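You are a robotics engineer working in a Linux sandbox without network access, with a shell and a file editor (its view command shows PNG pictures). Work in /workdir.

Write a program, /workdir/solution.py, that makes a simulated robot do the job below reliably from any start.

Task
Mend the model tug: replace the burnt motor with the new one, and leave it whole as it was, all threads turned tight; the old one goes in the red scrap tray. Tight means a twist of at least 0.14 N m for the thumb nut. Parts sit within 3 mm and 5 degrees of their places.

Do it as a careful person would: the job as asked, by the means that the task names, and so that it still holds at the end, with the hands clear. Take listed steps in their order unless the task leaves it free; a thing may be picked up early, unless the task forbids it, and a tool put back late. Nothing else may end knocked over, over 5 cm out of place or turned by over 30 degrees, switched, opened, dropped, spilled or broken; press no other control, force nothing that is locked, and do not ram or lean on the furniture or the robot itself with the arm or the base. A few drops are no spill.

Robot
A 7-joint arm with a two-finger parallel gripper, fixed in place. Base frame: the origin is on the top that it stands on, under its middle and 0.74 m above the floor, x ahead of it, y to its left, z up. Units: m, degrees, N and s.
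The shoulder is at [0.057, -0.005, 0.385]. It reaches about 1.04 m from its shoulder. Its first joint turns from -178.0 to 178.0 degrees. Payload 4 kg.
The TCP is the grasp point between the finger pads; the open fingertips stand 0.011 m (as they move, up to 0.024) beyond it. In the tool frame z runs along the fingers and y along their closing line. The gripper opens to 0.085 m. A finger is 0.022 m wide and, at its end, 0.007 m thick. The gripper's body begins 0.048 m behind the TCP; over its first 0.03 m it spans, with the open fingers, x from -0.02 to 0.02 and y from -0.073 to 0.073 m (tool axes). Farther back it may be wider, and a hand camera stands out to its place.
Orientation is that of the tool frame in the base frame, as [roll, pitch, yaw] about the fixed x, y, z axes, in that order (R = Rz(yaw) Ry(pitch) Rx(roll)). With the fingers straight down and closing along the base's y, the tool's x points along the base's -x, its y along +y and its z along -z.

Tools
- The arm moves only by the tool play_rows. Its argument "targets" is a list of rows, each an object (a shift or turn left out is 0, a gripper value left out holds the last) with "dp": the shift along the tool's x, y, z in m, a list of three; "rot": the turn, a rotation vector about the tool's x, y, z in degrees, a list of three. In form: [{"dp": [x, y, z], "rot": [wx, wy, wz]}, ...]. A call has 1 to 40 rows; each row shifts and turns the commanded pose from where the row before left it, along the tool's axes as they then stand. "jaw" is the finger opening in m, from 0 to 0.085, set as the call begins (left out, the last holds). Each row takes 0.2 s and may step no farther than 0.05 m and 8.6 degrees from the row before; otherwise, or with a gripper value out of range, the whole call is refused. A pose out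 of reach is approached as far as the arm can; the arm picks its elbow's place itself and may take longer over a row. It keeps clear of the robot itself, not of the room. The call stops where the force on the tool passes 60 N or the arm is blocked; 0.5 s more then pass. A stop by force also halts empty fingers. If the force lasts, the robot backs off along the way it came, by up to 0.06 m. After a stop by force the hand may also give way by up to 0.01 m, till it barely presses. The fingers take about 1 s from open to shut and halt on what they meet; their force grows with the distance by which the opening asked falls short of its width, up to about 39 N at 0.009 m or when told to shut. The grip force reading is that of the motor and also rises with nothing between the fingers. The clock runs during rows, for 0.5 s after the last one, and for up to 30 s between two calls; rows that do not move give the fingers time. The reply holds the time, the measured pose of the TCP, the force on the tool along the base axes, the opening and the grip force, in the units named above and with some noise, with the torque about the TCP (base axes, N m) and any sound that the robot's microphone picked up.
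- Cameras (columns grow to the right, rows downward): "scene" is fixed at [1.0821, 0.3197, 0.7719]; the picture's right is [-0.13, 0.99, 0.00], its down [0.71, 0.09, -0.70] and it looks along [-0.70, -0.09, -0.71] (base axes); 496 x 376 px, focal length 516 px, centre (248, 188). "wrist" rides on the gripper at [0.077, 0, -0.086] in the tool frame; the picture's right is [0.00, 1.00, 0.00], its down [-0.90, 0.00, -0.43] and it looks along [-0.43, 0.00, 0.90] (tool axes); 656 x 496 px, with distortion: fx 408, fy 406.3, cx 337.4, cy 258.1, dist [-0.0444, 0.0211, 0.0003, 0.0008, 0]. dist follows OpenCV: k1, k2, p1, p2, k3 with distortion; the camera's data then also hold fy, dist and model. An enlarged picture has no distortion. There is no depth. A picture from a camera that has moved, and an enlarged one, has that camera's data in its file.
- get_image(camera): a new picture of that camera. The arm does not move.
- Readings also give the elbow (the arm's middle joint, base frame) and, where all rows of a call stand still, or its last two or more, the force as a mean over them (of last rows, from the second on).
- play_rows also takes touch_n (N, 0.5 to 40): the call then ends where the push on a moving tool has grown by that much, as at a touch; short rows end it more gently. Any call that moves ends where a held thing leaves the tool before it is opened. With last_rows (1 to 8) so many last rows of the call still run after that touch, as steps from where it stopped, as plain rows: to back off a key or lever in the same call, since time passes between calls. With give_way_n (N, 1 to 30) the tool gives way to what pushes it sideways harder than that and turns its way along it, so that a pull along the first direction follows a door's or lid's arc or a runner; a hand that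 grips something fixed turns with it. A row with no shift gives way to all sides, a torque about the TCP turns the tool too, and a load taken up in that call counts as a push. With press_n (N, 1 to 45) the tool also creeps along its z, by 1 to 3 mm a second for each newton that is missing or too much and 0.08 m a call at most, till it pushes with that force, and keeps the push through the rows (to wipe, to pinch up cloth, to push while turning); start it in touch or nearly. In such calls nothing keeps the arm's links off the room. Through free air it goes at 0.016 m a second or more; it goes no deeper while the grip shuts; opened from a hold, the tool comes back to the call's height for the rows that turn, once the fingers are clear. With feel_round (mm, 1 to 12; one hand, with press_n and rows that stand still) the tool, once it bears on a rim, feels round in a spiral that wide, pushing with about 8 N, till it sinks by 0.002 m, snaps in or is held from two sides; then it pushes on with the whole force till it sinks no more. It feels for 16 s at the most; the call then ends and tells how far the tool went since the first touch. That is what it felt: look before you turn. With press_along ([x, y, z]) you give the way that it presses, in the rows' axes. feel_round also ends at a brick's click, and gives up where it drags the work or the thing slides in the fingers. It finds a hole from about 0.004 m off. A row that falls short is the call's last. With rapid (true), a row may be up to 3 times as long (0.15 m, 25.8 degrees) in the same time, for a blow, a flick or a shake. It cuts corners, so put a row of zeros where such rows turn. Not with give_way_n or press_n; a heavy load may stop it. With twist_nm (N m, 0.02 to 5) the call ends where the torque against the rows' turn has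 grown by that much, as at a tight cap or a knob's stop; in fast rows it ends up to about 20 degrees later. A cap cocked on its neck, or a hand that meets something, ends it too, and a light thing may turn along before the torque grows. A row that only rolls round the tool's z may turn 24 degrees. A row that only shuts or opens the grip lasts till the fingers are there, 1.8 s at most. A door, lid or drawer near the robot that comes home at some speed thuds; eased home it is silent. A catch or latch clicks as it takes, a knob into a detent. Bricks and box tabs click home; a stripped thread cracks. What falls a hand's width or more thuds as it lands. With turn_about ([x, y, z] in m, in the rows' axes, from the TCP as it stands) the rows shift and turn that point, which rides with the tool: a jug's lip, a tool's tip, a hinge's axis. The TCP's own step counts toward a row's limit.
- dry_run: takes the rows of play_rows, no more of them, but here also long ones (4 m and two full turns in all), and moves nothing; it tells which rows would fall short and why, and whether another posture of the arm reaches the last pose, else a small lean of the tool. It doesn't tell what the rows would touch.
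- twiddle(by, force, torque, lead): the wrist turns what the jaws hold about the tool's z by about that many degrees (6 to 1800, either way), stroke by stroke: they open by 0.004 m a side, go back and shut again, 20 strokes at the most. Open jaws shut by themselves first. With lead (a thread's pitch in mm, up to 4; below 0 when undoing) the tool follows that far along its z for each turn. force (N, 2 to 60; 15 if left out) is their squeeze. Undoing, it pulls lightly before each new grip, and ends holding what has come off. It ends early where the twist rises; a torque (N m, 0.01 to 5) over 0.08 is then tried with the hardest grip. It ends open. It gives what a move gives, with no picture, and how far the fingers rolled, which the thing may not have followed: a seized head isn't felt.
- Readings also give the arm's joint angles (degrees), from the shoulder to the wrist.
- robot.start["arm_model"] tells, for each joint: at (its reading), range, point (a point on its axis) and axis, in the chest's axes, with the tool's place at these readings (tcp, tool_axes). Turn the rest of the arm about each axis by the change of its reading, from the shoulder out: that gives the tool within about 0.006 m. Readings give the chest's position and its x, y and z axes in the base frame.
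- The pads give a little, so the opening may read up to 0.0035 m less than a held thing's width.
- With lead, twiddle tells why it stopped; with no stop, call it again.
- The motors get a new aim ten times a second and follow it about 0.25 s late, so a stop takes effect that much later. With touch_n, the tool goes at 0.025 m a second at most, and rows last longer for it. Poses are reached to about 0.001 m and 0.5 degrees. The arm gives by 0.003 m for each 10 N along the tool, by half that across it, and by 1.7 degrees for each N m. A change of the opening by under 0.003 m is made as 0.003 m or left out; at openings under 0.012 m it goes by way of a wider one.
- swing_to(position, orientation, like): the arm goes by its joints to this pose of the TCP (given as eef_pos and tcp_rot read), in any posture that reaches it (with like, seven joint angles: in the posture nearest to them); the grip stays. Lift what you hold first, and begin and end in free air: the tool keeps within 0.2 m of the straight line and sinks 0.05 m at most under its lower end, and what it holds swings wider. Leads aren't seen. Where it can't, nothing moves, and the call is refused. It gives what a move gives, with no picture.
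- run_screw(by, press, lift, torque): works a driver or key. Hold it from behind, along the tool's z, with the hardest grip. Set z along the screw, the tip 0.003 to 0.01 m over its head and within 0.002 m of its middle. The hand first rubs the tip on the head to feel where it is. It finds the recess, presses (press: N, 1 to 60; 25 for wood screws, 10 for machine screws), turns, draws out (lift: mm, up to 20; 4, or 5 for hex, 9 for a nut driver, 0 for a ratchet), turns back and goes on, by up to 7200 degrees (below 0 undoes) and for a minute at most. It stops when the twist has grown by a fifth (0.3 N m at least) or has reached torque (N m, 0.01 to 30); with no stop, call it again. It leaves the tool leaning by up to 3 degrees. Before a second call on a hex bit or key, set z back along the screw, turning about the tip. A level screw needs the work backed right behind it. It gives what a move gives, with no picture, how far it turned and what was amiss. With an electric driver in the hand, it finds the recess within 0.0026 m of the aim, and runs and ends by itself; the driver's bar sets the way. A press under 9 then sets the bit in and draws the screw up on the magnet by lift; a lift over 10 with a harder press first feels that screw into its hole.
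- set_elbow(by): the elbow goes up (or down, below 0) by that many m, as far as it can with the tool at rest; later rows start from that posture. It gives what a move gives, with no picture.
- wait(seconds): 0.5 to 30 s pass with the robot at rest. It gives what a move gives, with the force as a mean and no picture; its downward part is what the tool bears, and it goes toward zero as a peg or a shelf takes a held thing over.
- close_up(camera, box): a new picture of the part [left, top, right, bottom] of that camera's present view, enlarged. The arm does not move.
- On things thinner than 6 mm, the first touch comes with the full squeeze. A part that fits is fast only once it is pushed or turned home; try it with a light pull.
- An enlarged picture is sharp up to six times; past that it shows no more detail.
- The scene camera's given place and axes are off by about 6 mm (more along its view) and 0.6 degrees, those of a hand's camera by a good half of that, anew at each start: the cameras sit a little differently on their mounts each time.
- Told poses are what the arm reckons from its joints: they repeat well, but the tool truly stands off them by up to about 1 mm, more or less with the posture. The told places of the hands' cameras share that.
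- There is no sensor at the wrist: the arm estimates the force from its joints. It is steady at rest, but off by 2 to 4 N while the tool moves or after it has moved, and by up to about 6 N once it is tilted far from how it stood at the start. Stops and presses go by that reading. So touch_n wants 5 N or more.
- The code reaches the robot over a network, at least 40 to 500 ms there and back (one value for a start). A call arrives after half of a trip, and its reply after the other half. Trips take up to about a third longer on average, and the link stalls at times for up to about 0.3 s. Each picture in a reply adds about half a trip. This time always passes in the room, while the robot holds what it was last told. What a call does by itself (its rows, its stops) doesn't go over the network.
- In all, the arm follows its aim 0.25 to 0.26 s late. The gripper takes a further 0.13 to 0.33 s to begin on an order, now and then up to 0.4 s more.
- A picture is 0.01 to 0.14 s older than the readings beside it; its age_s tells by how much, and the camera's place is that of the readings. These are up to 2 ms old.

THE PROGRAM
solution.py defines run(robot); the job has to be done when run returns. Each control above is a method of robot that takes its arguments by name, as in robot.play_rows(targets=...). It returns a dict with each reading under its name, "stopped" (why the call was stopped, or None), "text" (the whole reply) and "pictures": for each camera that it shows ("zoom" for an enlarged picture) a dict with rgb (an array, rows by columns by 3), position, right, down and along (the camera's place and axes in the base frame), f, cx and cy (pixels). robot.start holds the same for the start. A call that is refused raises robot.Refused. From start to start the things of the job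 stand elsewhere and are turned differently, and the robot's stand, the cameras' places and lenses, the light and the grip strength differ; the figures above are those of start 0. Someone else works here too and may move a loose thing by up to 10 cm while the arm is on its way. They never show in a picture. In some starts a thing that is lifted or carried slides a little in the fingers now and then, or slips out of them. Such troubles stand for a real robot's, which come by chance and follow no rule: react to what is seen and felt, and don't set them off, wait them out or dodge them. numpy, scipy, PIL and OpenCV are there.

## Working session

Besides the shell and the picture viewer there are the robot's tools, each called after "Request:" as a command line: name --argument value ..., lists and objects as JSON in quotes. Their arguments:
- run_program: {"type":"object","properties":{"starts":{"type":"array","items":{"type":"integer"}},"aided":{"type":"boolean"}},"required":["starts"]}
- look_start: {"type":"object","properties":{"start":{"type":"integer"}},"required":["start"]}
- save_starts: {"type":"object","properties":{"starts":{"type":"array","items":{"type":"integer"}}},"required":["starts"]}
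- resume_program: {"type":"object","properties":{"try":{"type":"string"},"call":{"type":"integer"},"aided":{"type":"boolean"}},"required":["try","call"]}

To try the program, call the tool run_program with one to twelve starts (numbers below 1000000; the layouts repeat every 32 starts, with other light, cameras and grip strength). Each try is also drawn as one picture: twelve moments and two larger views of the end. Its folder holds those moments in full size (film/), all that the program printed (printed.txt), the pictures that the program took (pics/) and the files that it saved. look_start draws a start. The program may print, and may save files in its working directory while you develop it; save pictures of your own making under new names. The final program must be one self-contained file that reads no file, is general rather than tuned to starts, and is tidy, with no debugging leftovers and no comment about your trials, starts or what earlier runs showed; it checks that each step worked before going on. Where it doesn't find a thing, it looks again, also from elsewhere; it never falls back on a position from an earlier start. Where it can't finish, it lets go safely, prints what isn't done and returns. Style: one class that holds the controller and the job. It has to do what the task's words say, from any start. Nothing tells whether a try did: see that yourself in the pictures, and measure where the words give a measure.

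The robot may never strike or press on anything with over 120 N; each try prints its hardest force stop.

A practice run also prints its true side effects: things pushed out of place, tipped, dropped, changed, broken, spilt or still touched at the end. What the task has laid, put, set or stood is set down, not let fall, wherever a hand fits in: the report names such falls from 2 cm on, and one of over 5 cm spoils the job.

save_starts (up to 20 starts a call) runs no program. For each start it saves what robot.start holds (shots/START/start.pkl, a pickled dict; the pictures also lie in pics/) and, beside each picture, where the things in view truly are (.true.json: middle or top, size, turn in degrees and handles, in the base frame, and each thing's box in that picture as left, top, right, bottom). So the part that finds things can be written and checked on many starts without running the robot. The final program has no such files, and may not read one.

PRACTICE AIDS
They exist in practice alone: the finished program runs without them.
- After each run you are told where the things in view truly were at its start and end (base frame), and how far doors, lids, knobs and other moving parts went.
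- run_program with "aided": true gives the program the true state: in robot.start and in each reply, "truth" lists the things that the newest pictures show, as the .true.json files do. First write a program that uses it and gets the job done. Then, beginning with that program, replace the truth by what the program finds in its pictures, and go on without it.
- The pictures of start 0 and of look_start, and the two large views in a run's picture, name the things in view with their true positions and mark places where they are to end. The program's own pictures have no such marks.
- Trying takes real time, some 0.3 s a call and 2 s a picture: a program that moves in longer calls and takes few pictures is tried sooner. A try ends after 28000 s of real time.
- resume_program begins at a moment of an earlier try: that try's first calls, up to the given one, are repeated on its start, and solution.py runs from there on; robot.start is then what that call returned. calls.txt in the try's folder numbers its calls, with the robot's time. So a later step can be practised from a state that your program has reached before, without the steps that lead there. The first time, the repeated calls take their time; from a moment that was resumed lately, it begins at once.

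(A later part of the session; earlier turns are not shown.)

```bash
cd /workdir && sed -n 1,340p src/f_robot.py
```

```text
# ---------------------------------------------------------------- the robot and its job

SURE = 0.45
PITCH = 1.0 * MM
THREAD = 6.0 * MM
STROKE = 315
NUT_WIDTH, NUT_OPENING = 21 * MM, 33 * MM
# Heights over its seat (mm) at which a part is lined up; the last is just clear of what it goes onto.
STATIONS = {"deckhouse": (60, 13), "wheelhouse": (22, 12), "funnel": (23, 13), "clamp": (32, 22),
            "new motor": (25, 15), "fore nut": (18, 8), "aft nut": (18, 8)}
DECK_BERTHS = {"fore nut": pose(0.086, 0, 0.079), "aft nut": pose(-0.086, 0, 0.079)}


class TugMender:
    """Keeps track of where every thing is, moves the arm and does the job.

    InterruptedError tells of a mishap after which a step is tried again,
    RuntimeError of one that ends the job.
    """

    def __init__(self, robot):
        self.robot = robot
        self.world = {}
        self.missing = {}
        self.held, self.load, self.width = None, {}, 0.0
        self.mount, self.board = np.eye(4), None
        self.bare = np.zeros(CELLS.shape[:2], bool)
        self.fixtures = [(ROBOT_STAND, np.eye(4))]
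        self.shunned = []
        self.note(robot.start)
        self.aim = self.tool

    # ------------------------------------------------------------ the job

    def run(self):
        steps = [("find the tug, the tray and the new motor", self.survey),
                 ("take the deckhouse off", lambda: self.move_deckhouse("aside")),
                 ("take the fore nut off", lambda: self.bring("fore nut", "aside")),
                 ("take the aft nut off", lambda: self.bring("aft nut", "aside")),
                 ("take the clamp off", lambda: self.bring("clamp", "aside")),
                 ("lay the burnt motor in the tray", lambda: self.bring("burnt motor", "tray")),
                 ("put the new motor in", lambda: self.bring("new motor", "seat")),
                 ("put the clamp back", lambda: self.bring("clamp", "seat")),
                 ("screw the fore nut on", lambda: self.screw_on("fore nut")),
                 ("screw the aft nut on", lambda: self.screw_on("aft nut")),
                 ("tighten the nuts", self.tighten_nuts),
                 ("put the deckhouse back", lambda: self.move_deckhouse("seat"))]
        for index, (_, step) in enumerate(steps):
            try:
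                self.insist(step, 4)
            except (RuntimeError, self.robot.Refused) as reason:
                print(f"Stopped: {reason}. Not done:", "; ".join(words for words, _ in steps[index:]))
                break
        else:
            print("The tug is mended.")
        self.stand_clear()

    def insist(self, step, times):
        """Tries a step till it passes without a mishap."""
        for _ in range(times):
            try:
                self.find_missing()
                return step()
            except InterruptedError as mishap:
                print(f"Trying again: {mishap}.")
        raise RuntimeError("the same step failed too often")

    def survey(self):
        """Finds the tug, sets the hand camera right by it and finds the tray and the new motor."""
        scene, tug = self.spot_tug()
        self.board = tug
        self.world = {"hull": tug}
        for name, (parent, seat) in SEATS.items():
            if name != "new motor":
                self.world[name] = self.world[parent] @ seat
        self.travel(tug @ pose(z=0.32, roll=180), 0.085)
        views = [self.look()]
        score, closer = find_tug(views[0])
        if score < 0.4:
            raise InterruptedError("the tug is not where it seemed to be")
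        for yaw in (-80, 80, 0):
            self.travel(closer @ pose(z=0.215, roll=180, yaw=yaw))
            views.append(self.look())
        mount, exact, misfit = calibrate(views, closer)
        if misfit > 1.2:
            raise InterruptedError("the views of the tug don't agree")
        self.mount, self.board = mount, exact
        self.relocate("hull", exact)
        self.fixtures += [(BOARD, exact), (SURROUNDINGS, exact)]
        self.bare = np.any([mat_in_view(view, carry(exact, CELLS)) for view in views], 0)
        scene.at = exact @ inverse(tug) @ scene.at
        for name in ("tray", "new motor"):
            at = best(guess for view in (scene, views[0]) for guess in self.sightings([view], name, (BOARD, exact)))[1]
            self.missing[name] = (exact if at is None else at, {})

    def spot_tug(self):
        """A view from afar and the tug's pose in it; the arm swings aside to give other views."""
        for swing in (0, 50, -100, 150, -200):
            if swing:
                self.travel(shifted(pose(yaw=swing) @ shifted(self.aim, -SHOULDER), SHOULDER))
            for camera in ("scene", "wrist"):
                view = self.look(camera)
                score, tug = find_tug(view)
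                if score > 0.6:
                    return view, tug
        raise RuntimeError("the tug is nowhere to be seen")

    def move_deckhouse(self, where):
        self.bring("deckhouse", where)
        for name in ("wheelhouse", "funnel"):
            self.bring(name, "seat")

    def stand_clear(self):
        """Sets down what is held and lifts the open hand away."""
        try:
            if self.held:
                self.put(self.held, *self.plan(self.held, "mat")[1:])
        except (InterruptedError, RuntimeError, self.robot.Refused) as mishap:
            print(f"Setting down on the spot: {mishap}.")
        try:
            if self.held:
                self.lower(MAT_TOP, (8,))
                self.let_go(self.width + 0.012)
            self.move([at_height(self.aim, max(0.26, self.aim[2, 3]))])
        except (InterruptedError, self.robot.Refused) as mishap:
            print(f"The hand may not be clear: {mishap}.")

    # ------------------------------------------------------------ bringing things to their places

    def bring(self, name, where):
        """Gets a thing to its seat, into the tray or aside, by way of other grips where need be."""
        failures = 0
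        for _ in range(14):
            try:
                if not self.held:
                    self.find_missing()
                    if self.is_at(name, where):
                        return
                    if self.on_stud(name):
                        self.unscrew(name)
                stuck = self.held and (self.missing or failures > 1)
                grip, parent, place = self.plan(name, *(["mat"] if stuck else [where, "mat"]))
                if not self.held:
                    self.pick(name, grip)
                self.put(name, parent, place)
                failures = 0
            except InterruptedError as mishap:
                failures = failures + 1 if self.held else 0
                print(f"Trying again: {mishap}.")
        raise RuntimeError(f"the {name} would not go to its place")

    def is_at(self, name, where):
        at = self.world[name]
        if where == "tray":
            inside = carry(inverse(self.world["tray"]) @ at, PARTS[name].form.outer)
            return (abs(inside[:, :2]) < (0.058, 0.043)).all() and inside[:, 2].min() < TRAY_FLOOR + 0.004
        if where == "aside":
            berthed = name in DECK_BERTHS and distance(at, self.world["hull"] @ DECK_BERTHS[name]) < 0.012
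            return tipped(name, at) < 3 and (berthed or height_range(name, at)[0] < MAT_TOP + 0.002)
        if name in STUDS:
            return self.on_stud(name)
        off, angle = mismatch(name, at, self.seat_of(name))
        return off < 2.2 * MM and angle < 3.5

    def on_stud(self, name):
        if name not in STUDS:
            return False
        at = inverse(self.seat_of(name)) @ self.world[name]
        return np.linalg.norm(at[:2, 3]) < 3 * MM and abs(at[2, 3] - THREAD / 2) < THREAD and lean(at) < 15

    def seat_of(self, name):
        parent, seat = SEATS[name]
        return self.world[parent] @ seat

    def places(self, name, where):
        """Where a thing may be put: (cost, the thing that it is put on or None, pose on that)."""
        thing = PARTS[name]
        if where == "seat":
            parent, seat = SEATS[name]
            return [(0, parent, raised(seat, THREAD * (name in STUDS)) @ twin) for twin in thing.twins]
        if where == "tray":
            return [(abs(x) + tipped(name, way) / 2, "tray", resting(thing.form, shifted(way, (x * MM, 0, 0)), TRAY_FLOOR))
                    for way in ways_to_lie(name) for x in (0, -15, 15) if abs(way[2, 0]) < 0.5]
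        if where == "aside" and name in DECK_BERTHS and self.things()[name][2, 3] > DECK_TOP:
            return [(0, "hull", DECK_BERTHS[name] @ twin) for twin in thing.twins]
        spots = free_spots(name, self.things()[name], self.obstacles(name), self.board, self.bare)
        return [(cost, None, at) for cost, at in spots]

    def plan(self, name, *choices):
        """The easiest grip and place for which the hand has room and reach, for the first choice that has one."""
        at = self.things()[name]
        grips = ([SimpleNamespace(at=inverse(self.load[name]), width=self.width, cost=0)] if self.held
                 else grips_for(name, at))
        tools, widths = np.array([grip.at for grip in grips]), np.array([grip.width for grip in grips])
        effort = np.array([grip.cost + self.aversion(at @ grip.at) for grip in grips]) + strain(at @ tools, 62)
        pick_opening = cache(lambda index: self.opening_for(name, at, grips[index], 0))
        for where in choices:
            places = self.places(name, where)
            if not places:
                continue
            poses = np.array([self.placed(parent, place) for _, parent, place in places])
            ends = poses[:, None] @ tools
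            floors = np.array([height_range(name, place)[0] for place in poses])
            drops = np.maximum(floors[:, None] + 1.2 * MM - lowest_tip(ends, widths), 0)
            costs = (np.array([place[0] for place in places])[:, None] + effort + 4000 * drops
                     + strain(ends, 30 if where == "seat" else 62) + 0.1 * abs(last_joint(ends) - last_joint(at @ tools)))
            costs[drops > (0.002 if where == "seat" else 0.006)] = np.inf
            looks, trials = 0, 0
            for flat in np.argsort(costs, None)[:np.isfinite(costs).sum()]:
                goal, index = divmod(flat, len(grips))
                if not self.held and not pick_opening(index):
                    continue
                looks += 1
                if self.opening_for(name, poses[goal], grips[index], drops[goal, index]) and (
                        where == "seat" or self.fits(name, poses[goal])):
                    trials += 1
                    if self.reaches([ends[goal, index]] if self.held else [at @ tools[index], ends[goal, index]]):
                        return grips[index], *places[goal][1:]
                if looks > 600 or trials > 15:
                    break
        raise RuntimeError(f"there is no way to move the {name}")

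    def placed(self, parent, place):
        return self.world[parent] @ place if parent else place

    def aversion(self, tool):
        """Extra cost of a grip like one that has failed."""
        return sum(15 for other in self.shunned if distance(tool, other) < 0.01 and turn_between(tool, other) < 20)

    def opening_for(self, name, at, grip, drop):
        """How far the hand can open round a thing at a pose and still get in and out; 0 if it can't."""
        moved = {other: at @ place for other, place in self.group(name).items()}
        others = self.obstacles(name)
        tool = raised(at @ grip.at, drop)
        if self.has_room([(hand_shapes(round(grip.width / MM))[1], tool)], others, MM):
            for opening in np.minimum(grip.width + np.array([0.016, 0.008]), 0.085):
                hand = hand_shapes(round(opening / MM))[1]
                if self.has_room([(hand, raised(tool, up * MM)) for up in (0, 10, 25, 45, 70)], others | moved, MM):
                    return opening
        return 0.0

    def fits(self, name, at):
        return self.has_room([(PARTS[name].form, raised(at, 3 * MM))], self.obstacles(name), 2 * MM)

    def obstacles(self, name):
        """All that is in the way of a thing; what is missing may still be where it was."""
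        things = self.world | {other: last @ place for last, group in self.missing.values()
                               for other, place in group.items()}
        return {other: at for other, at in things.items() if other not in self.group(name)}

    def has_room(self, shapes, things, margin):
        obstacles = [(PARTS[name].form, at) for name, at in things.items()] + self.fixtures
        return all(gap(*placed, *obstacle, margin) >= margin for placed in shapes for obstacle in obstacles)

    def reaches(self, tools):
        """Asks the arm whether it gets to some poses in turn, each from above."""
        path, joint = [self.aim], self.joint
        for tool in tools:
            path += between(path[-1], raised(tool, 0.08), joint, 6) + [tool, raised(tool, 0.08)]
            joint = last_joint(tool)
        try:
            return "would fall short" not in self.robot.dry_run(targets=rows_along(self.aim, path[1:], 1.0, 170))
        except self.robot.Refused:
            return False

    def pick(self, name, grip):
        """Grips a thing and draws it out of where it sits."""
        planned = self.world[name] @ grip.at
        opening = self.opening_for(name, self.world[name], grip, 0)
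        top = max(height_range(other, self.world[other])[1] for other in self.group(name))
        hover = max(0.035, top + 0.015 - lowest_tip(planned, grip.width))
        self.travel(raised(planned, hover), opening)
        view = self.look()
        if name in self.riders("hull"):
            self.follow("hull", view)
        self.follow(name, view)
        tool = self.world[name] @ grip.at
        if distance(tool, planned) > 4 * MM or turn_between(tool, planned) > 6:
            raise InterruptedError(f"the {name} has moved")
        self.shunned.append(tool)
        self.align(raised(tool, hover))
        if self.lower(tool[2, 3], (10, 10)) > 1.5 * MM:
            self.lose(name)
            raise InterruptedError(f"the fingers met something beside the {name}")
        self.align(tool)
        self.set_jaw(0.0)
        if abs(self.opening - grip.width) > 2.5 * MM:
            self.set_jaw(opening)
            self.lose(name)
            raise InterruptedError(f"the fingers did not close on the {name}")
        score, at = track(self.look(), name, self.world[name], self.world)
        if score > SURE:
            self.relocate(name, at)
        self.take_up(name)
        if self.lift(0.015, 14):
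            self.lower(tool[2, 3], (14,))
            self.let_go(opening)
            raise InterruptedError(f"the {name} does not come up")
        self.shunned.pop()

    def put(self, name, parent, place):
        """Lines the held thing up, sets it down by feel, lets go and sees where it stands."""
        seated = parent == SEATS[name][0] and distance(place, SEATS[name][1]) < 0.01
        stations = np.multiply(STATIONS[name] if seated else (25,), MM)

        def tool(height):
            return raised(self.placed(parent, place), height) @ inverse(self.load[name])

        self.travel(tool(stations[0]))
        for height in stations:
            if self.lower(tool(height)[2, 3], (8, 8)) > 2 * MM:
                raise InterruptedError(f"the {name} met something on its way in")
            view = self.look()
            if parent and in_sight(view, parent, self.things()) > 0.2:
                self.follow(parent, view)
            if not self.follow_load(view) and seated:
                raise InterruptedError(f"the {name} can't be made out between the fingers")
            self.align(tool(height), 3 if seated else 1)
        floor = height_range(name, self.placed(parent, place))[0]
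        drop = max(0.0, floor - lowest_tip(tool(0), self.width))
        short = self.lower(tool(drop)[2, 3], (8, 20) if seated else (7, 7), 0.004)
        if short > (1.8 if seated else 5) * MM:
            self.bare &= np.linalg.norm(carry(self.board, CELLS) - tool(0)[:3, 3], axis=-1) > 0.05
            raise InterruptedError(f"the {name} stops {short / MM:.0f} mm short of its place")
        grip = SimpleNamespace(at=inverse(self.load[name]), width=self.width)
        self.let_go(self.opening_for(name, self.placed(parent, place), grip, drop + MM) or self.width + 0.008)
        self.relocate(name, self.placed(parent, place))
        top = max(height_range(other, self.world[other])[1] for other in self.group(name))
        self.move([raised(self.aim, max(0.035, top + 0.015 - lowest_tip(self.aim, self.width)))])
        view = self.look()
        if parent:
            self.follow(parent, view)
        for other in self.group(name):
            self.follow(other, view)

    def take_up(self, name):
        self.load = {other: inverse(self.tool) @ self.world.pop(other) for other in self.group(name)}
        self.held, self.width = name, self.opening
```

```bash
cd /workdir && sed -n 341,662p src/f_robot.py
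```

```text
    def let_go(self, opening):
        self.world, self.held, self.load = self.things(), None, {}
        self.set_jaw(min(opening, 0.085))

    # ------------------------------------------------------------ the nuts

    def over_nut(self, name, height, yaw):
        """The tool's pose for turning a nut that stands so high on its stud.

        The light hull creeps along with the fingers, so they aim a little towards where it first stood.
        """
        x, y, z = self.seat_of(name)[:3, 3]
        back = np.clip((self.board @ SEATS[name][1])[:2, 3] - (x, y), -0.4 * MM, 0.4 * MM)
        return pose(*back + (x, y), z + height - 2 * MM + tip_reach(NUT_WIDTH), roll=180, yaw=yaw)

    def see_nut(self, name):
        """Measures the hull anew, and how far up its stud a nut stands."""
        view = self.look()
        self.follow("hull", view)
        score, at = best(refit([view], name, raised(self.seat_of(name), z * MM), self.world, (0.2, 0.2, 2, 0, 0, 0))
                         for z in (0, 2, 4, 6))
        if score < SURE:
            self.lose(name)
            raise InterruptedError(f"the {name} is not on its stud")
        self.world[name] = at
        return at[2, 3] - self.seat_of(name)[2, 3]

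    def straddle_nut(self, name):
        """Brings the open fingers down round a nut; returns how far up its stud it stands."""
        yaw = bearing(self.seat_of(name)[:3, 3] - SHOULDER) + np.clip(self.roll_now(), -120, 120)
        self.travel(self.over_nut(name, 0.035, yaw), NUT_OPENING)
        height = self.see_nut(name)
        self.align(self.over_nut(name, 0.035, yaw), 1)
        if self.lower(self.over_nut(name, height, yaw)[2, 3], (10, 10)) > 2 * MM:
            raise InterruptedError(f"the fingers met something beside the {name}")
        return height

    def grip_nut(self, name, height, joint, press):
        """Winds the open hand to an angle of the last joint, shuts it on a nut and bears down with press (N).

        Returns the nut's height, as reckoned from the turns so far unless the picture tells otherwise.
        """
        self.roll(self.joint - joint)
        seen = self.see_nut(name)
        height = np.clip(height, seen - 0.7 * MM, seen + 0.7 * MM)
        self.align(self.over_nut(name, height, twist(self.aim)), 2)
        self.set_jaw(0.0)
        if abs(self.opening - NUT_WIDTH) > 2.5 * MM:
            self.set_jaw(NUT_OPENING)
            raise InterruptedError(f"the fingers did not close on the {name}")
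        if press:
            self.move([raised(self.aim, -0.3 * MM * press)])
        return height

    def release_nut(self, press):
        if press:
            self.move([raised(self.aim, 0.3 * MM * press)], jaw=NUT_OPENING)
        self.set_jaw(NUT_OPENING)

    def unscrew(self, name):
        """Turns a nut off its stud and ends holding it."""
        self.straddle_nut(name)
        height = 0.0
        for _ in range(14):
            press = 10 if height < 0.5 * MM else 0
            height = self.grip_nut(name, height, -STROKE / 2, press) + STROKE / 360 * PITCH
            self.roll(-STROKE, PITCH)
            self.world[name] = raised(self.seat_of(name), min(height, THREAD))
            if height > THREAD + 0.1 * MM:
                level = self.tool[2, 3]
                self.take_up(name)
                if not self.lift(0.008, 7):
                    return
                self.lower(level, (10,))
                self.let_go(NUT_OPENING)
            self.release_nut(press)
        raise RuntimeError(f"the {name} does not come off")

    def screw_on(self, name):
        """Sets a nut on its stud and runs it down till it is nearly home."""
        self.bring(name, "seat")
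        height = self.straddle_nut(name)
        height = THREAD if height > THREAD - MM else height
        for _ in range(11):
            if height < 0.5 * MM:
                return
            height = self.grip_nut(name, height, STROKE / 2, 5)
            angle = np.clip(45 * ((height - 0.2 * MM) / PITCH * 8 // 1), 0, STROKE)
            self.roll(angle, PITCH)
            height -= angle / 360 * PITCH
            self.release_nut(5)
        self.bring(name, "aside")
        raise InterruptedError(f"the {name} does not take the thread")

    def tighten_nuts(self):
        """Tightens the nuts by turns till one is found tight already, since the clamp rocks on the motor."""
        for visit, name in enumerate(["aft nut", "fore nut"] * 4):
            if self.tighten(name) < 90 and visit > 1:
                return
        raise RuntimeError("the nuts don't stay tight")

    def tighten(self, name):
        """Turns a nut in small steps till its corners prise the fingers apart; returns the angle.

        Against the full grip that takes some 0.3 N m, once the fingers lie on the nut's narrowest width.
        """
        height = self.straddle_nut(name)
        for stroke in range(4):
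            self.grip_nut(name, height, STROKE / 2, 10)
            openings = [self.opening]
            for angle in range(13, STROKE, 13):
                self.roll(13, PITCH)
                openings.append(self.opening)
                low = np.flatnonzero(np.less(openings, min(openings) + 0.2 * MM))[-1]
                bedded = max(openings[:low + 1]) - openings[low] > 0.6 * MM
                if self.opening - openings[low] > (0.6 if bedded else 1.2) * MM:
                    self.release_nut(10)
                    return stroke * STROKE + angle
            self.release_nut(10)
        raise RuntimeError(f"the {name} turns without getting tight")

    # ------------------------------------------------------------ knowing where things are

    def things(self):
        return self.world | {name: self.tool @ at for name, at in self.load.items()}

    def riders(self, name):
        """The things that move along with the hull or the deckhouse."""
        things = self.things()
        if name == "hull":
            aboard = {other: (inverse(things[name]) @ at)[:3, 3] for other, at in self.world.items()}
            return [other for other, (x, y, z) in aboard.items() if abs(x) < 0.14 and abs(y) < 0.05 and z > 0.06]
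        return [other for other, (parent, seat) in SEATS.items()
                if parent == name and other in things and distance(things[other], things[name] @ seat) < 0.008]

    def group(self, name):
        """A thing and its riders, with their poses in its frame."""
        things = self.things()
        return {other: inverse(things[name]) @ things[other] for other in [name] + self.riders(name)}

    def relocate(self, name, at):
        self.world.update({other: at @ place for other, place in self.group(name).items()})

    def lose(self, name):
        group = self.group(name)
        self.missing[name] = (self.world[name], group)
        for other in group:
            del self.world[other]

    def look(self, camera="wrist"):
        view = develop(self.note(self.robot.get_image(camera=camera))["pictures"][camera], self.tool)
        if camera == "wrist":
            view.at = view.told @ self.mount
            view.hand = [(hand_shapes(round(self.opening / MM))[0], self.tool, 1.5 * MM)]
        return view

    def look_at(self, point, away, joint):
        """A view of a point from about so far away, with the last joint near an angle."""
        yaw = bearing(point - SHOULDER)
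        tools = [pose(*point, 0, tilt, yaw) @ pose(roll=180, yaw=wrap(joint + more)) @ pose(z=-away - back)
                 for tilt, more, back in product(range(-30, 31, 10), range(-120, 121, 30), (0, 0.04, 0.08))]
        costs = [strain(tool, 35) + 0.4 * abs(wrap(last_joint(tool) - joint)) + 500 * np.linalg.norm(tool[:3, 3] - point)
                 + 40 * any(hidden(point[None], carry(tool, HAND_CAMERA), *placed)[0]
                            for placed in blockers(self.world, None)) for tool in tools]
        for index in np.argsort(costs)[:40]:
            if self.has_room([(hand_shapes(85)[1], tools[index])], self.world, 0.015) and self.reaches([tools[index]]):
                self.travel(tools[index], 0.085)
                break
        return self.look()

    def follow(self, name, view):
        """Measures anew a thing that should be about where it was."""
        score, at = track(view, name, self.world[name], self.things())
        if score < SURE:
            self.lose(name)
            raise InterruptedError(f"the {name} is not where it was")
        self.relocate(name, at)

    def follow_load(self, view):
        score, at = track_held(view, self.held, self.tool @ self.load[self.held], self.things())
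        if score > SURE - 0.05:
            self.load = {other: inverse(self.tool) @ at @ place for other, place in self.group(self.held).items()}
        return score > SURE - 0.05

    def find_missing(self):
        for _ in range(12):
            if not self.missing:
                return
            self.locate(next(iter(self.missing)))
        raise RuntimeError("things keep going astray")

    def locate(self, name):
        """Seeks a thing where it last was, then all over the board, and makes sure of it from two sides."""
        last, group = self.missing[name]
        points = [at_height(last, min(last[2, 3], 0.05))[:3, 3]]
        points += [carry(self.board, np.array([x, y, 0.03])) for x in (0, -0.26, 0.26) for y in (-0.12, 0.08)]
        size = np.linalg.norm(PARTS[name].form.high)
        mistakes = []
        for joint, point in product((0, 130, -130), points):
            view = self.look_at(point, 0.2, joint)
            score, at = best(guess for guess in self.sightings([view], name, (BOARD, self.board))
                             if all(distance(guess[1], wrong) > 0.015 for wrong in mistakes))
            if score < SURE - 0.1:
                continue
            mistakes.append(at)
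            views = [self.look_at(at[:3, 3], 0.06 + size, joint + turn) for turn in (50, -50)]
            area = PARTS[name].form, at
            found = self.sightings(views, name, area) + self.sightings(views[::-1], name, area)
            score, at = best(guess for guess in found if distance(guess[1], at) < 0.03 + size)
            if score > SURE:
                del self.missing[name]
                self.world.update({other: at @ place for other, place in (group | {name: np.eye(4)}).items()})
                return self.review(views, name)
        raise RuntimeError(f"the {name} is nowhere to be seen")

    def sightings(self, views, name, area):
        found = seek(views, name, self.world, area)
        if name in SEATS and SEATS[name][0] in self.world and self.seat_is_free(name):
            found.append(refit(views, name, self.seat_of(name), self.world, (1, 1, 0, 0, 0, 2)))
        return found

    def seat_is_free(self, name):
        return all(distance(at, self.seat_of(name)) > 0.004 for at in self.world.values())

    def review(self, views, found):
        """Checks the other things that some views should show."""
        for name in list(self.world):
            if name in self.world and name != found:
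                view = max(views, key=lambda view: in_sight(view, name, self.world))
                if in_sight(view, name, self.world) > 0.5:
                    score, at = track(view, name, self.world[name], self.world)
                    if score < SURE - 0.05:
                        self.lose(name)
                    elif distance(at, self.world[name]) > 2 * MM:
                        self.relocate(name, at)

    # ------------------------------------------------------------ moving

    def note(self, reply):
        if "eef_pos" in reply:
            self.reply = reply
            self.tool = pose(*reply["eef_pos"], *reply["tcp_rot"])
            self.opening, self.joint = reply["opening"], reply["joint angles"][6]
        return reply

    def play(self, rows, end, **options):
        """Plays rows that lead to a pose; tells whether a touch or twist that was watched for ended them."""
        for first in range(0, len(rows), 40):
            reply = self.note(self.robot.play_rows(targets=rows[first:first + 40], **options))
            stop = reply["stopped"]
            if stop:
                break
        astray = distance(self.tool, end) > 0.008 or turn_between(self.tool, end) > 5
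        self.aim = self.tool if stop or astray else end
        if self.held and (self.opening < self.width - 0.004 or "left the tool" in (stop or "")):
            name = self.held
            self.let_go(self.width + 0.016)
            self.lose(name)
            self.note(self.robot.wait(seconds=1.5))
            raise InterruptedError(f"the {name} slipped out of the fingers")
        if stop and options.keys() & {"touch_n", "twist_nm"}:
            return True
        if stop or astray:
            raise InterruptedError(stop or "the arm did not get there")
        return False

    def move(self, path, step=0.035, **options):
        return self.play(rows_along(self.aim, path, step, 8.0), path[-1], **options)

    def roll(self, angle, pitch=0.0, **options):
        """Turns the tool about its axis, following a thread of this pitch."""
        count, sink = int(abs(angle) / 24) + 1, pitch * angle / 360
        return self.play([{"dp": [0, 0, float(sink / count)], "rot": [0, 0, float(angle / count)]}] * count,
                         self.aim @ pose(z=sink, yaw=angle), **options)

    def set_jaw(self, opening):
        self.play([{}], self.aim, jaw=float(opening))

    def travel(self, target, opening=None):
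        """Goes straight up, across no higher than it takes to clear everything, and straight down."""
        turn = abs(last_joint(target) - self.joint) + turn_between(self.aim, target) / 4
        way = between(self.aim, target, self.joint, int(max(distance(self.aim, target) / 0.03, turn / 15)) + 1)
        shapes = [(hand_shapes(round((opening or self.opening) / MM))[1], np.eye(4))]
        shapes += [(PARTS[name].form, at) for name, at in self.load.items()]
        level = max(self.aim[2, 3], target[2, 3], 0.2 * bool(self.missing))
        for tool in way:
            while level < 0.36 and not self.has_room([(form, at_height(tool, level) @ at) for form, at in shapes],
                                                     self.world, 0.012):
                level += 0.005
        if level > self.aim[2, 3] + MM:
            self.move([at_height(self.aim, level)])
        self.move([at_height(tool, level) for tool in way], **({"jaw": float(opening)} if opening else {}))
        if level > target[2, 3] + MM:
            self.move([target])
        if opening and abs(self.opening - opening) > 0.003:
            self.set_jaw(opening)

    def align(self, target, times=3):
        """Steers by the measured pose till the tool stands at a target close by."""
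        for _ in range(times):
            miss = target[:3, 3] - self.tool[:3, 3]
            if np.linalg.norm(miss * (1, 1, 0.5)) < 0.4 * MM and turn_between(target, self.tool) < 0.4:
                return
            self.move([self.aim @ inverse(self.tool) @ target], 0.01)

    def lower(self, level, forces, beyond=0.0):
        """Sinks by feel to a level, or a little beyond, pushing with each force in turn; returns what is left."""
        for force in forces:
            left = self.tool[2, 3] - level
            if left < 1.2 * MM or not self.move([raised(self.aim, -left - beyond)], 0.003 if beyond else 0.005,
                                                touch_n=force):
                break
        return self.tool[2, 3] - level

    def lift(self, height, force):
        """Draws the held thing up; tells whether it is held back."""
        return self.move([raised(self.aim, height)], 0.003, touch_n=force)


def run(robot):
    TugMender(robot).run()
```

```bash
cd /workdir && cat dev/base.py dev/mock.py dev/debug.py dev/check.py dev/mkset.py tools/build.sh; ls dev tools
```

```text
import sys, pickle, time, json, glob; sys.path.insert(0,'/workdir/dev')
import geo
for f in sorted(glob.glob('/workdir/src/[a-f]_*.py')): exec(compile(open(f).read(),f,'exec'))
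np.set_printoptions(precision=2, suppress=True, linewidth=170)
NAMES={'tug hull':('hull',(0,0,-0.062)),'tug deckhouse':('deckhouse',(0,0,-0.0045)),'tug wheelhouse':('wheelhouse',(0,0,-0.0025)),'yellow funnel':('funnel',(0,0,0)),'thumb nut':('fore nut',(0,0,0)),"thumb nut'":('aft nut',(0,0,0)),'blue motor clamp':('clamp',(0,0,0)),'new motor':('new motor',(0.0055,0,0)),'burnt motor':('burnt motor',(0.0055,0,0)),'red scrap tray':('tray',(0,0,-0.021))}
def truths(tr):
    if not tr: return {}
    if isinstance(tr,list):
        d={}
        for t in tr: d[t['name']+"'"*(t['name'] in d)]=t
        tr=d
    return {m:pose(*tr[n]['centre'],yaw=tr[n]['yaw'])@pose(*off) for n,(m,off) in NAMES.items() if n in tr and 'centre' in tr[n]}
def logview(l):
    v=mkview(l); v.at=v.told@l['mount']; v.things=l['things']; v.board=l['board']; v.held=l['held']; return v
def mkview(l):
    T=np.eye(4); T[:3,:3]=l['R']; T[:3,3]=l['p']; v=develop(l['pic'],T)
    v.hand=[(hand_shapes(round(l['o']*1000))[0],T,0.0015)]; v.tag=l['tag']; v.truth=truths(l['truth']); v.o=l['o']
    return v
def draw(v,items,sc=2):
    im=cv2.resize(v.rgb[...,::-1].astype(np.uint8),None,fx=sc,fy=sc,interpolation=cv2.INTER_CUBIC)
    for form,at,others in items:
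        i=seen_edges(v,form,at,others+v.hand)
        for p in project(v,carry(at,form.rim[i])): cv2.circle(im,tuple(np.round(((p+0.5)*sc-0.5)*16).astype(int)),12,(255,0,255),-1,16,4)
    return im
def montage(ims,n):
    h=max(i.shape[0] for i in ims); w=max(i.shape[1] for i in ims); o=[np.pad(i,((0,h-i.shape[0]),(0,w-i.shape[1]),(0,0))) for i in ims]
    while len(o)%n: o.append(o[0]*0)
    cv2.imwrite('/workdir/view/a.png',np.vstack([np.hstack(o[i:i+n]) for i in range(0,len(o),n)]))
def err(a,b):
    d=inverse(b)@a; return np.r_[d[:3,3]*1000,Rotation.from_matrix(d[:3,:3]).as_rotvec(degrees=True)]
def setview(e):
    l=dict(e['l']); l['pic']=dict(l['pic'])
    if l['pic']['rgb'].ndim<3: l['pic']['rgb']=cv2.imdecode(l['pic']['rgb'],1)
    v=mkview(l); v.at=v.told@e['mount']; v.hand.append((ROBOT_STAND,np.eye(4),0)); return v
exec(open('/workdir/dev/base.py').read())
def layout(s):
    T=json.load(open(glob.glob(f'/workdir/shots/{s}/pics/*scene.true.json')[0])); T=T if isinstance(T,list) else T.get('things',T)
    return truths({t['name']:t for t in T if 'centre' in t})
def mender(s):
    st=geo.start(s); R=SimpleNamespace(start=st,Refused=KeyError); m=TugMender(R); tr=layout(s)
    H=at_height(tr['deckhouse'],0); m.board=H; m.world={'hull':H}
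    for n,(p,seat) in SEATS.items():
        if n!='new motor': m.world[n]=m.world[p]@seat
    m.world['tray']=H@pose(.235,.05); m.world['new motor']=tr.get('new motor',H@pose(-.2,-.09,.02,yaw=50))
    m.fixtures+=[(BOARD,H),(SURROUNDINGS,H)]
    m.bare=(abs(CELLS[...,0])<.37)&(CELLS[...,1]>-.205)&(CELLS[...,1]<.145)&~((abs(CELLS[...,0])<.13)&(abs(CELLS[...,1])<.06))
    m.reaches=lambda t:True; m.aim=m.tool=H@pose(z=.2,roll=180); m.joint=last_joint(m.tool)
    return m
def rel(m,at):
    d=inverse(m.board)@at; return '(%.0f %.0f %.0f|%.0f %.0f %.0f)'%(*d[:3,3]*1000,*Rotation.from_matrix(d[:3,:3]).as_euler('xyz',degrees=True))
def bring(m,name,where,out):
    for k in range(6):
        if m.is_at(name,where): return
        t=time.time(); g,parent,place=m.plan(name,where,'mat'); a=m.world[name]@g.at; P=m.placed(parent,place); b=P@g.at
        out.append('%s>%s w%.0f t%.0f/%.0f j%.0f/%.0f%s'%(name[:5],rel(m,P) if not parent else parent,g.width*1000,180-lean(a),180-lean(b),last_joint(a),last_joint(b),' %.0fs'%(time.time()-t) if time.time()-t>1.5 else ''))
        m.relocate(name,P)
    out.append('LOOP')
if __name__=='__main__' and len(sys.argv)>1: exec(sys.argv[1])


# ======== DEV ONLY ========
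import pickle, time, traceback
np.set_printoptions(precision=1, suppress=True, linewidth=200)
_F = open('detail.txt', 'w'); _LOG = []; _S = {}
def det(*a): print('%6.1f' % _S['m'].reply['t'], *a, file=_F, flush=True)
def _rel(at):
    m = _S['m']; b = np.eye(4) if m.board is None else m.board
    if at is None: return None
    d = inverse(b) @ at
    return '(%.1f %.1f %.1f|%.1f %.1f %.1f)' % (*d[:3, 3] * 1000, *Rotation.from_matrix(d[:3, :3]).as_euler('xyz', degrees=True))
def _fmt(x):
    if isinstance(x, np.ndarray) and x.shape == (4, 4): return _rel(x)
    if isinstance(x, SimpleNamespace): return 'grip w%.0f c%.0f' % (x.width * 1000, getattr(x, 'cost', 0)) if hasattr(x, 'width') else '#%d' % x.n if hasattr(x, 'n') else '.'
    if isinstance(x, (float, np.floating)): return '%.4g' % x
    if isinstance(x, (tuple, list)): return '[' + ' '.join(str(_fmt(y)) for y in x[:4]) + ']'
    if isinstance(x, dict): return ''
    return x
_NAMES = {'tug deckhouse': ('deckhouse', (0, 0, -0.0045)), 'thumb nut': ('nut', (0, 0, 0)), 'blue motor clamp': ('clamp', (0, 0, 0)), 'new motor': ('new motor', (0.0055, 0, 0)), 'burnt motor': ('burnt motor', (0.0055, 0, 0)), 'tug hull': ('hull', (0, 0, -0.062))}
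def _wrap(owner, name, extra=None):
    f = owner[name] if isinstance(owner, dict) else getattr(owner, name)
    def g(*a, **k):
        t = time.process_time(); b = a if isinstance(owner, dict) else a[1:]
        if name == 'track' and _S.get('in'): return f(*a, **k)
        _S['in'] = name == 'seek'
        try: r = f(*a, **k); _S['in'] = False
        except BaseException as e:
            det(name, *map(_fmt, b), '!!', repr(e)[:150]); raise
        t = time.process_time() - t
        det(name, *map(_fmt, b), '->', _fmt(sorted(r, key=lambda g: -g[0])[:3] if name == 'seek' else r), extra(_S['m']) if extra else '', 'cpu%.0f' % t if t > 1.5 else ''); return r
    if isinstance(owner, dict): owner[name] = g
    else: setattr(owner, name, g)
_look = TugMender.look
def _look2(m, camera='wrist'):
    r = m.note(m.robot.get_image(camera=camera)); real = m.robot
    m.robot = SimpleNamespace(get_image=lambda camera: r)
    try: v = _look(m, camera)
    finally: m.robot = real
    p = dict(r['pictures'][camera]); p['rgb'] = cv2.imencode('.png', p['rgb'])[1]; v.n = len(_LOG)
    _LOG.append(dict(tag='%.0f' % m.reply['t'], pic=p, p=m.tool[:3, 3], R=m.tool[:3, :3], o=m.opening, truth=r.get('truth'), things=m.things(), mount=m.mount, board=m.board, held=m.held))
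    return v
TugMender.look = _look2
_note = TugMender.note
def _note2(m, r):
    _S['m'] = m; _note(m, r)
    if r.get('sound'): det('SOUND', r['sound'])
    if r.get('stopped') and 'as much as was asked' not in r['stopped']: det('STOP', r['stopped'][:120])
    if 'out of reach, approached as far as the arm can' in r: det('SHORT', r['out of reach, approached as far as the arm can'])
    return r
TugMender.note = _note2
_roll = TugMender.roll
def _roll2(m, angle, *a, **k):
    r = _roll(m, angle, *a, **k)
    if angle == 13: _S.setdefault('seq', []).append('%.1f:%.2f' % (m.opening * 1000, m.reply['moment'][2]))
    return r
TugMender.roll = _roll2
for n in ('track', 'track_held', 'seek', 'find_tug', 'calibrate'): _wrap(globals(), n)
for n in ('plan', 'pick', 'put', 'see_nut', 'unscrew', 'locate', 'bring', 'lift', 'take_up'): _wrap(TugMender, n)
_wrap(TugMender, 'lower', lambda m: str(m.reply['wrist_force']))
_wrap(TugMender, 'tighten', lambda m: ' '.join(_S.pop('seq', [])))
_wrap(TugMender, 'travel', lambda m: 'j7 %.0f pred %.0f' % (m.joint, last_joint(m.tool)))
_reach = TugMender.reaches
def _reach2(m, tools):
    r = _reach(m, tools)
    if not r: det('unreachable', _fmt(tools))
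    return r
TugMender.reaches = _reach2
def run(robot):
    m = TugMender(robot)
    try: (scenario(m) if 'scenario' in globals() else m.run())
    except Exception: traceback.print_exc(limit=-4)
    finally: pickle.dump(_LOG, open('log.pkl', 'wb')); print('t', m.reply['t'], 'pics', len(_LOG))
"""check.py runs... : last true pose of the hidden parts relative to the hull (aided logs), hull drift"""
exec(open('/workdir/dev/base.py').read())
for r in sys.argv[1:]:
    L=pickle.load(open(f'{r}/log.pkl','rb')); last={}; h0=None; drift=[]; m0=None; m1=None
    for l in L:
        tr=truths(l['truth'])
        if 'new motor' in tr and tr['new motor'][2,3]<0.025 and not l['held']:
            if m0 is None: m0=tr['new motor']
            if m1 is None and distance(m0,tr['new motor'])>0.03: m1=tr['new motor']
        if 'hull' not in tr: continue
        if h0 is None: h0=tr['hull']
        drift.append((l['tag'],err(tr['hull'],h0)))
        for n,a in tr.items():
            if n in('new motor','clamp','deckhouse'): last[n]=err(a,tr['hull']@SEATS[n][1])
            if 'nut' in n:
                k='fore nut' if (inverse(tr['hull'])@a)[0,3]>0 else 'aft nut'; last[k]=err(a,tr['hull']@SEATS[k][1])
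    print(r[5:],' '.join(f"{n}{np.round(e[[0,1,2]+([5] if 'nut' not in n else [])],0).astype(int)}" for n,e in sorted(last.items())),'shove',None if m1 is None else (m0[:2,3],m1[:2,3]-m0[:2,3]))
    print('   drift',' '.join(f"{t}:{e[0]:.0f},{e[1]:.0f}" for t,e in drift[::8]+drift[-1:]))
"""builds dev/views.pkl: calibrated views with the true world (things never seen yet are left out)"""
exec(open('/workdir/dev/base.py').read())
MO=pickle.load(open('/workdir/dev/mounts.pkl','rb')); out=[]
for r in sorted(glob.glob('runs/019_*')+glob.glob('runs/02[0-9]_*')):
    run=r[5:]
    try: L=pickle.load(open(r+'/log.pkl','rb'))
    except Exception: continue
    if not L or not L[0]['truth'] or (run not in MO and 'mount' not in L[0]): continue
    W={}; H=None
    for l in L:
        t=truths(l['truth'])
        if 'deckhouse' in t: H=at_height(t['deckhouse'],0); break
    W['hull']=H
    for n,(p,seat) in SEATS.items():
        if n!='new motor': W[n]=W[p]@seat
    W['tray']=H@pose(.235,.05)
    for i,l in enumerate(L):
        t=truths(l['truth']); nuts=[t.pop(k) for k in('fore nut','aft nut') if k in t]; W.update(t)
        for a in nuts: W[min(('fore nut','aft nut'),key=lambda k:distance(W[k],a))]=a
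        if 'dist' not in l['pic']: continue
        out.append(dict(run=run,i=i,l={k:l[k] for k in('tag','pic','p','R','o','truth')},mount=MO[run] if run in MO else L[-1]['mount'],W=dict(W),H=H,seen=list(t)+['nut']*len(nuts)))
pickle.dump(out,open('dev/views.pkl','wb')); print(len(out))
#!/bin/sh
# build.sh [dev [scenario.py]]
cd /workdir && cat src/[a-f]_*.py > solution.py
if [ "$1" = dev ]; then cat dev/debug.py $2 >> solution.py; fi
python -m py_compile solution.py && rm -rf __pycache__
dev:
base.py
bundle.py
check.py
debug.py
dim.pkl
geo.py
lib.py
mkset.py
mock.py
models.py
mounts.pkl
t_nut.py
t_nut2.py
t_nut3.py
t_nut4.py
t_seek.py
t_track.py
t_tug.py
views.pkl

tools:
build.sh
ed.py
grid.py
mk.sh
mont.py
show.py
tab.py
```

```bash
cd /workdir && cat dev/t_seek.py; cat dev/geo.py | head -60; cat tools/ed.py; ls runs | tail -30
```

```text
exec(open('/workdir/dev/base.py').read())
MO=pickle.load(open('/workdir/dev/mounts.pkl','rb')); MAT=shape([box(-380,380,-210,150,0,10)],100)
def trial(run,sel,name,ims):
    L=geo.log(run); W={}; H=at_height(truths(L[0]['truth'])['deckhouse'],0); W['hull']=H
    for i,l in enumerate(L):
        W.update(truths(l['truth']))
        if 'dist' in l['pic'] and sel(i,l):
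            v=mkview(l); v.at=v.told@MO[run]; tr=v.truth.get(name); w={k:a for k,a in W.items() if k!=name and not('nut' in k and 'nut' in name and tr is not None and distance(a,tr)<0.01)}
            t=time.time(); sc,at=seek(v,name,w,(MAT,H,0))
            print(run[4:],i,l['tag'],'%.2f'%sc,None if at is None or tr is None else min((err(at@tw,tr) for tw in PARTS[name].twins),key=lambda e:abs(e[3:]).sum()).round(1),'%.1fs'%(time.time()-t),flush=True)
            if at is not None: ims.append(draw(v,[(PARTS[name].form,at,blockers(w,name))],1))
ims=[]
exec(sys.argv[1])
import numpy as np, cv2, pickle, json
np.set_printoptions(precision=4, suppress=True, linewidth=160)
def proj(c,P):
    P=np.asarray(P,float); q=(P-np.array(c['position']))@np.array([c['right'],c['down'],c['along']]).T
    x,y=q[...,0]/q[...,2],q[...,1]/q[...,2]
    if 'dist' in c:
        k1,k2,p1,p2,k3=c['dist']; r=x*x+y*y; s=1+r*(k1+r*(k2+r*k3))
        x,y=x*s+2*p1*x*y+p2*(r+2*x*x),y*s+p1*(r+2*y*y)+2*p2*x*y
    return np.stack([c['f']*x+c['cx'],c.get('fy',c['f'])*y+c['cy']],-1)
def ray(c,uv):
    K=np.array([[c['f'],0,c['cx']],[0,c.get('fy',c['f']),c['cy']],[0,0,1]])
    x,y=cv2.undistortPoints(np.array([[uv]],float),K,np.array(c.get('dist',[0]*5),float))[0,0]
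    d=x*np.array(c['right'])+y*np.array(c['down'])+np.array(c['along']); return np.array(c['position']),d/np.linalg.norm(d)
def onz(c,uv,z):
    o,d=ray(c,uv); return o+d*(z-o[2])/d[2]
def tri(obs):
    A=np.zeros((3,3)); b=np.zeros(3)
    for c,uv in obs:
        o,d=ray(c,uv); M=np.eye(3)-np.outer(d,d); A+=M; b+=M@o
    return np.linalg.solve(A,b)
def load(f):
    c=json.load(open(f[:-4]+'.json')); c['rgb']=cv2.imread(f)[...,::-1].copy(); return c
def start(s): return pickle.load(open(f'/workdir/shots/{s}/start.pkl','rb'))
def log(run):
    L=pickle.load(open(f'/workdir/runs/{run}/log.pkl','rb'))
    for l in L:
        if l['pic']['rgb'].ndim<3: l['pic']['rgb']=cv2.imdecode(l['pic']['rgb'],1)
    return L
"""usage: from ed import sub; sub('f', old, new)"""
import glob
def sub(k,old,new,n=1):
    f=glob.glob(f'/workdir/src/{k}_*.py')[0] if len(k)==1 else k; s=open(f).read()
    assert s.count(old)==n,(s.count(old),old[:80]); open(f,'w').write(s.replace(old,new))
def between(k,a,b,new):
    f=glob.glob(f'/workdir/src/{k}_*.py')[0] if len(k)==1 else k; s=open(f).read()
    assert s.count(a)==1,(s.count(a),a); i=s.index(a); j=s.index(b,i+1); open(f,'w').write(s[:i]+new+s[j:])
019_start3
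019_start4
019_start5
019_start6
019_start7
019_start8
019_start9
020_start33
020_start36
020_start37
020_start4
020_start41
020_start43
020_start44
020_start48
020_start50
020_start53
020_start58
020_start68
021_start4
022_start44
022_start53
023_start102
023_start105
023_start106
023_start109
023_start113
023_start117
023_start96
023_start99
```

```bash
cd /workdir && cat tools/show.py && python tools/show.py 2 1 023_start99:52,53,54,55 && grep -n "locate\|seek" runs/023_start99/detail.txt | cut -c1-220 | tail -12
```

```text
import sys; sys.path.insert(0,'/workdir/dev')
from geo import *
# show.py ncols scale run:idx run:idx ...
n=int(sys.argv[1]); sc=float(sys.argv[2]); o=[]; C={}
for a in sys.argv[3:]:
    run,idx=a.split(':')
    if run not in C: C[run]=log(run)
    for i in idx.split(','):
        l=C[run][int(i)]; im=np.ascontiguousarray(l['pic']['rgb'][...,::-1]); c=np.zeros((496,656,3),np.uint8); c[:im.shape[0],:im.shape[1]]=im[:496,:656]
        c=cv2.resize(c,None,fx=sc,fy=sc,interpolation=cv2.INTER_CUBIC if sc>1 else cv2.INTER_AREA)
        cv2.putText(c,f"{run[4:]}:{i} {l['tag']}",(3,14),0,0.5,(255,0,255),1); o.append(c)
while len(o)%n: o.append(np.zeros_like(o[0]))
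cv2.imwrite('/workdir/view/a.png',np.vstack([np.hstack(o[i:i+n]) for i in range(0,len(o),n)]))
31: 133.2 seek [#15 #14] new motor  [. (278.8 171.0 19.9|-0.0 0.0 -86.6)] -> [[0.3611 (231.4 349.3 19.9|0.0 -0.0 -151.3)] [0.3396 (217.2 327.5 19.9|-0.0 0.0 -14.0)] [0.2851 (129.9 206.8 21.9|90.0 -0.0 -49.3)]]  cpu3
33: 146.8 seek [#16] new motor  [. (0.0 0.0 0.0|0.0 0.0 -0.0)] -> [[0.7853 (44.0 -20.6 81.9|-0.0 -0.0 -0.8)] [0.7581 (-272.2 -71.9 19.9|-0.0 -0.0 -167.9)] [0.6373 (44.3 -20.6 104.9|0.0 0.0 -2.8)]]  cpu3
36: 160.8 seek [#17 #18] new motor  [. (44.0 -20.6 81.9|-0.0 -0.0 -0.8)] -> [[0.4903 (-231.8 -214.2 21.8|90.0 0.0 -0.8)] [0.4681 (29.2 -18.9 104.9|-0.0 -0.0 -87.8)] [0.3227 (32.1 -30.6 81.9|-15.8 3.0 0.6)]]  cpu4
37: 160.8 seek [#18 #17] new motor  [. (44.0 -20.6 81.9|-0.0 -0.0 -0.8)] -> [[0.1945 (13.9 363.3 21.8|90.0 0.0 -28.4)] [0 (19.9 379.5 19.9|-0.0 -0.0 -104.7)] [0 (17.7 375.0 19.9|-0.0 -0.0 -60.8)]]  cpu3
40: 160.8 locate new motor -> None  cpu22
162: 598.6 seek [#52] new motor  [. (0.0 0.0 0.0|0.0 0.0 -0.0)] -> [[0.7668 (-272.7 -72.2 19.9|-0.0 -0.0 -167.6)] [0.5486 (-268.1 -73.2 21.8|90.0 0.0 -164.0)] [0.5055 (39.4 -126.0 87.4|90.7 0.6 -14.9)]]  cpu2
165: 615.2 seek [#53 #54] new motor  [. (-272.7 -72.2 19.9|-0.0 -0.0 -167.6)] -> [[0.5627 (-289.7 -216.6 21.9|90.0 -0.0 -179.9)] [0.4551 (-308.9 -216.6 21.9|90.0 -0.0 179.9)] [0.4492 (-312.6 -218.1 19.9|-0.0 -0.0 179.9)]
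166: 615.2 seek [#54 #53] new motor  [. (-272.7 -72.2 19.9|-0.0 -0.0 -167.6)] -> [[0.3512 (-384.9 -154.1 21.8|90.0 0.0 90.0)] [0.3243 (-468.6 -16.4 30.0|30.0 90.0 0.0)] [0.3177 (-448.1 -26.3 19.9|0.0 0.0 -31.6)]]  cpu3
168: 627.2 seek [#55] new motor  [. (0.0 0.0 0.0|0.0 0.0 -0.0)] -> [[0.8317 (36.9 -136.3 84.9|0.0 -0.0 -15.4)] [0.8159 (37.2 -134.6 83.8|90.0 0.0 -15.3)] [0.6007 (-381.3 -121.4 21.8|90.0 -0.0 -90.2)]]  cpu4
171: 644.5 seek [#56 #57] new motor  [. (36.9 -136.3 84.9|0.0 -0.0 -15.4)] -> [[0.5051 (13.3 -139.6 84.4|91.8 -7.8 164.7)] [0.3985 (21.5 -411.9 30.0|9.4 90.0 0.0)] [0.3885 (41.1 -146.5 81.9|-0.0 -0.0 -11.4)]]  cpu4
172: 644.5 seek [#57 #56] new motor  [. (36.9 -136.3 84.9|0.0 -0.0 -15.4)] -> [[0.5734 (52.5 152.0 21.9|90.0 0.0 0.4)] [0.4955 (52.6 154.8 19.9|0.0 0.0 179.9)] [0.4104 (52.8 152.1 21.9|90.0 0.0 179.4)]]  cpu4
176: 644.5 locate new motor -> None  cpu21
```

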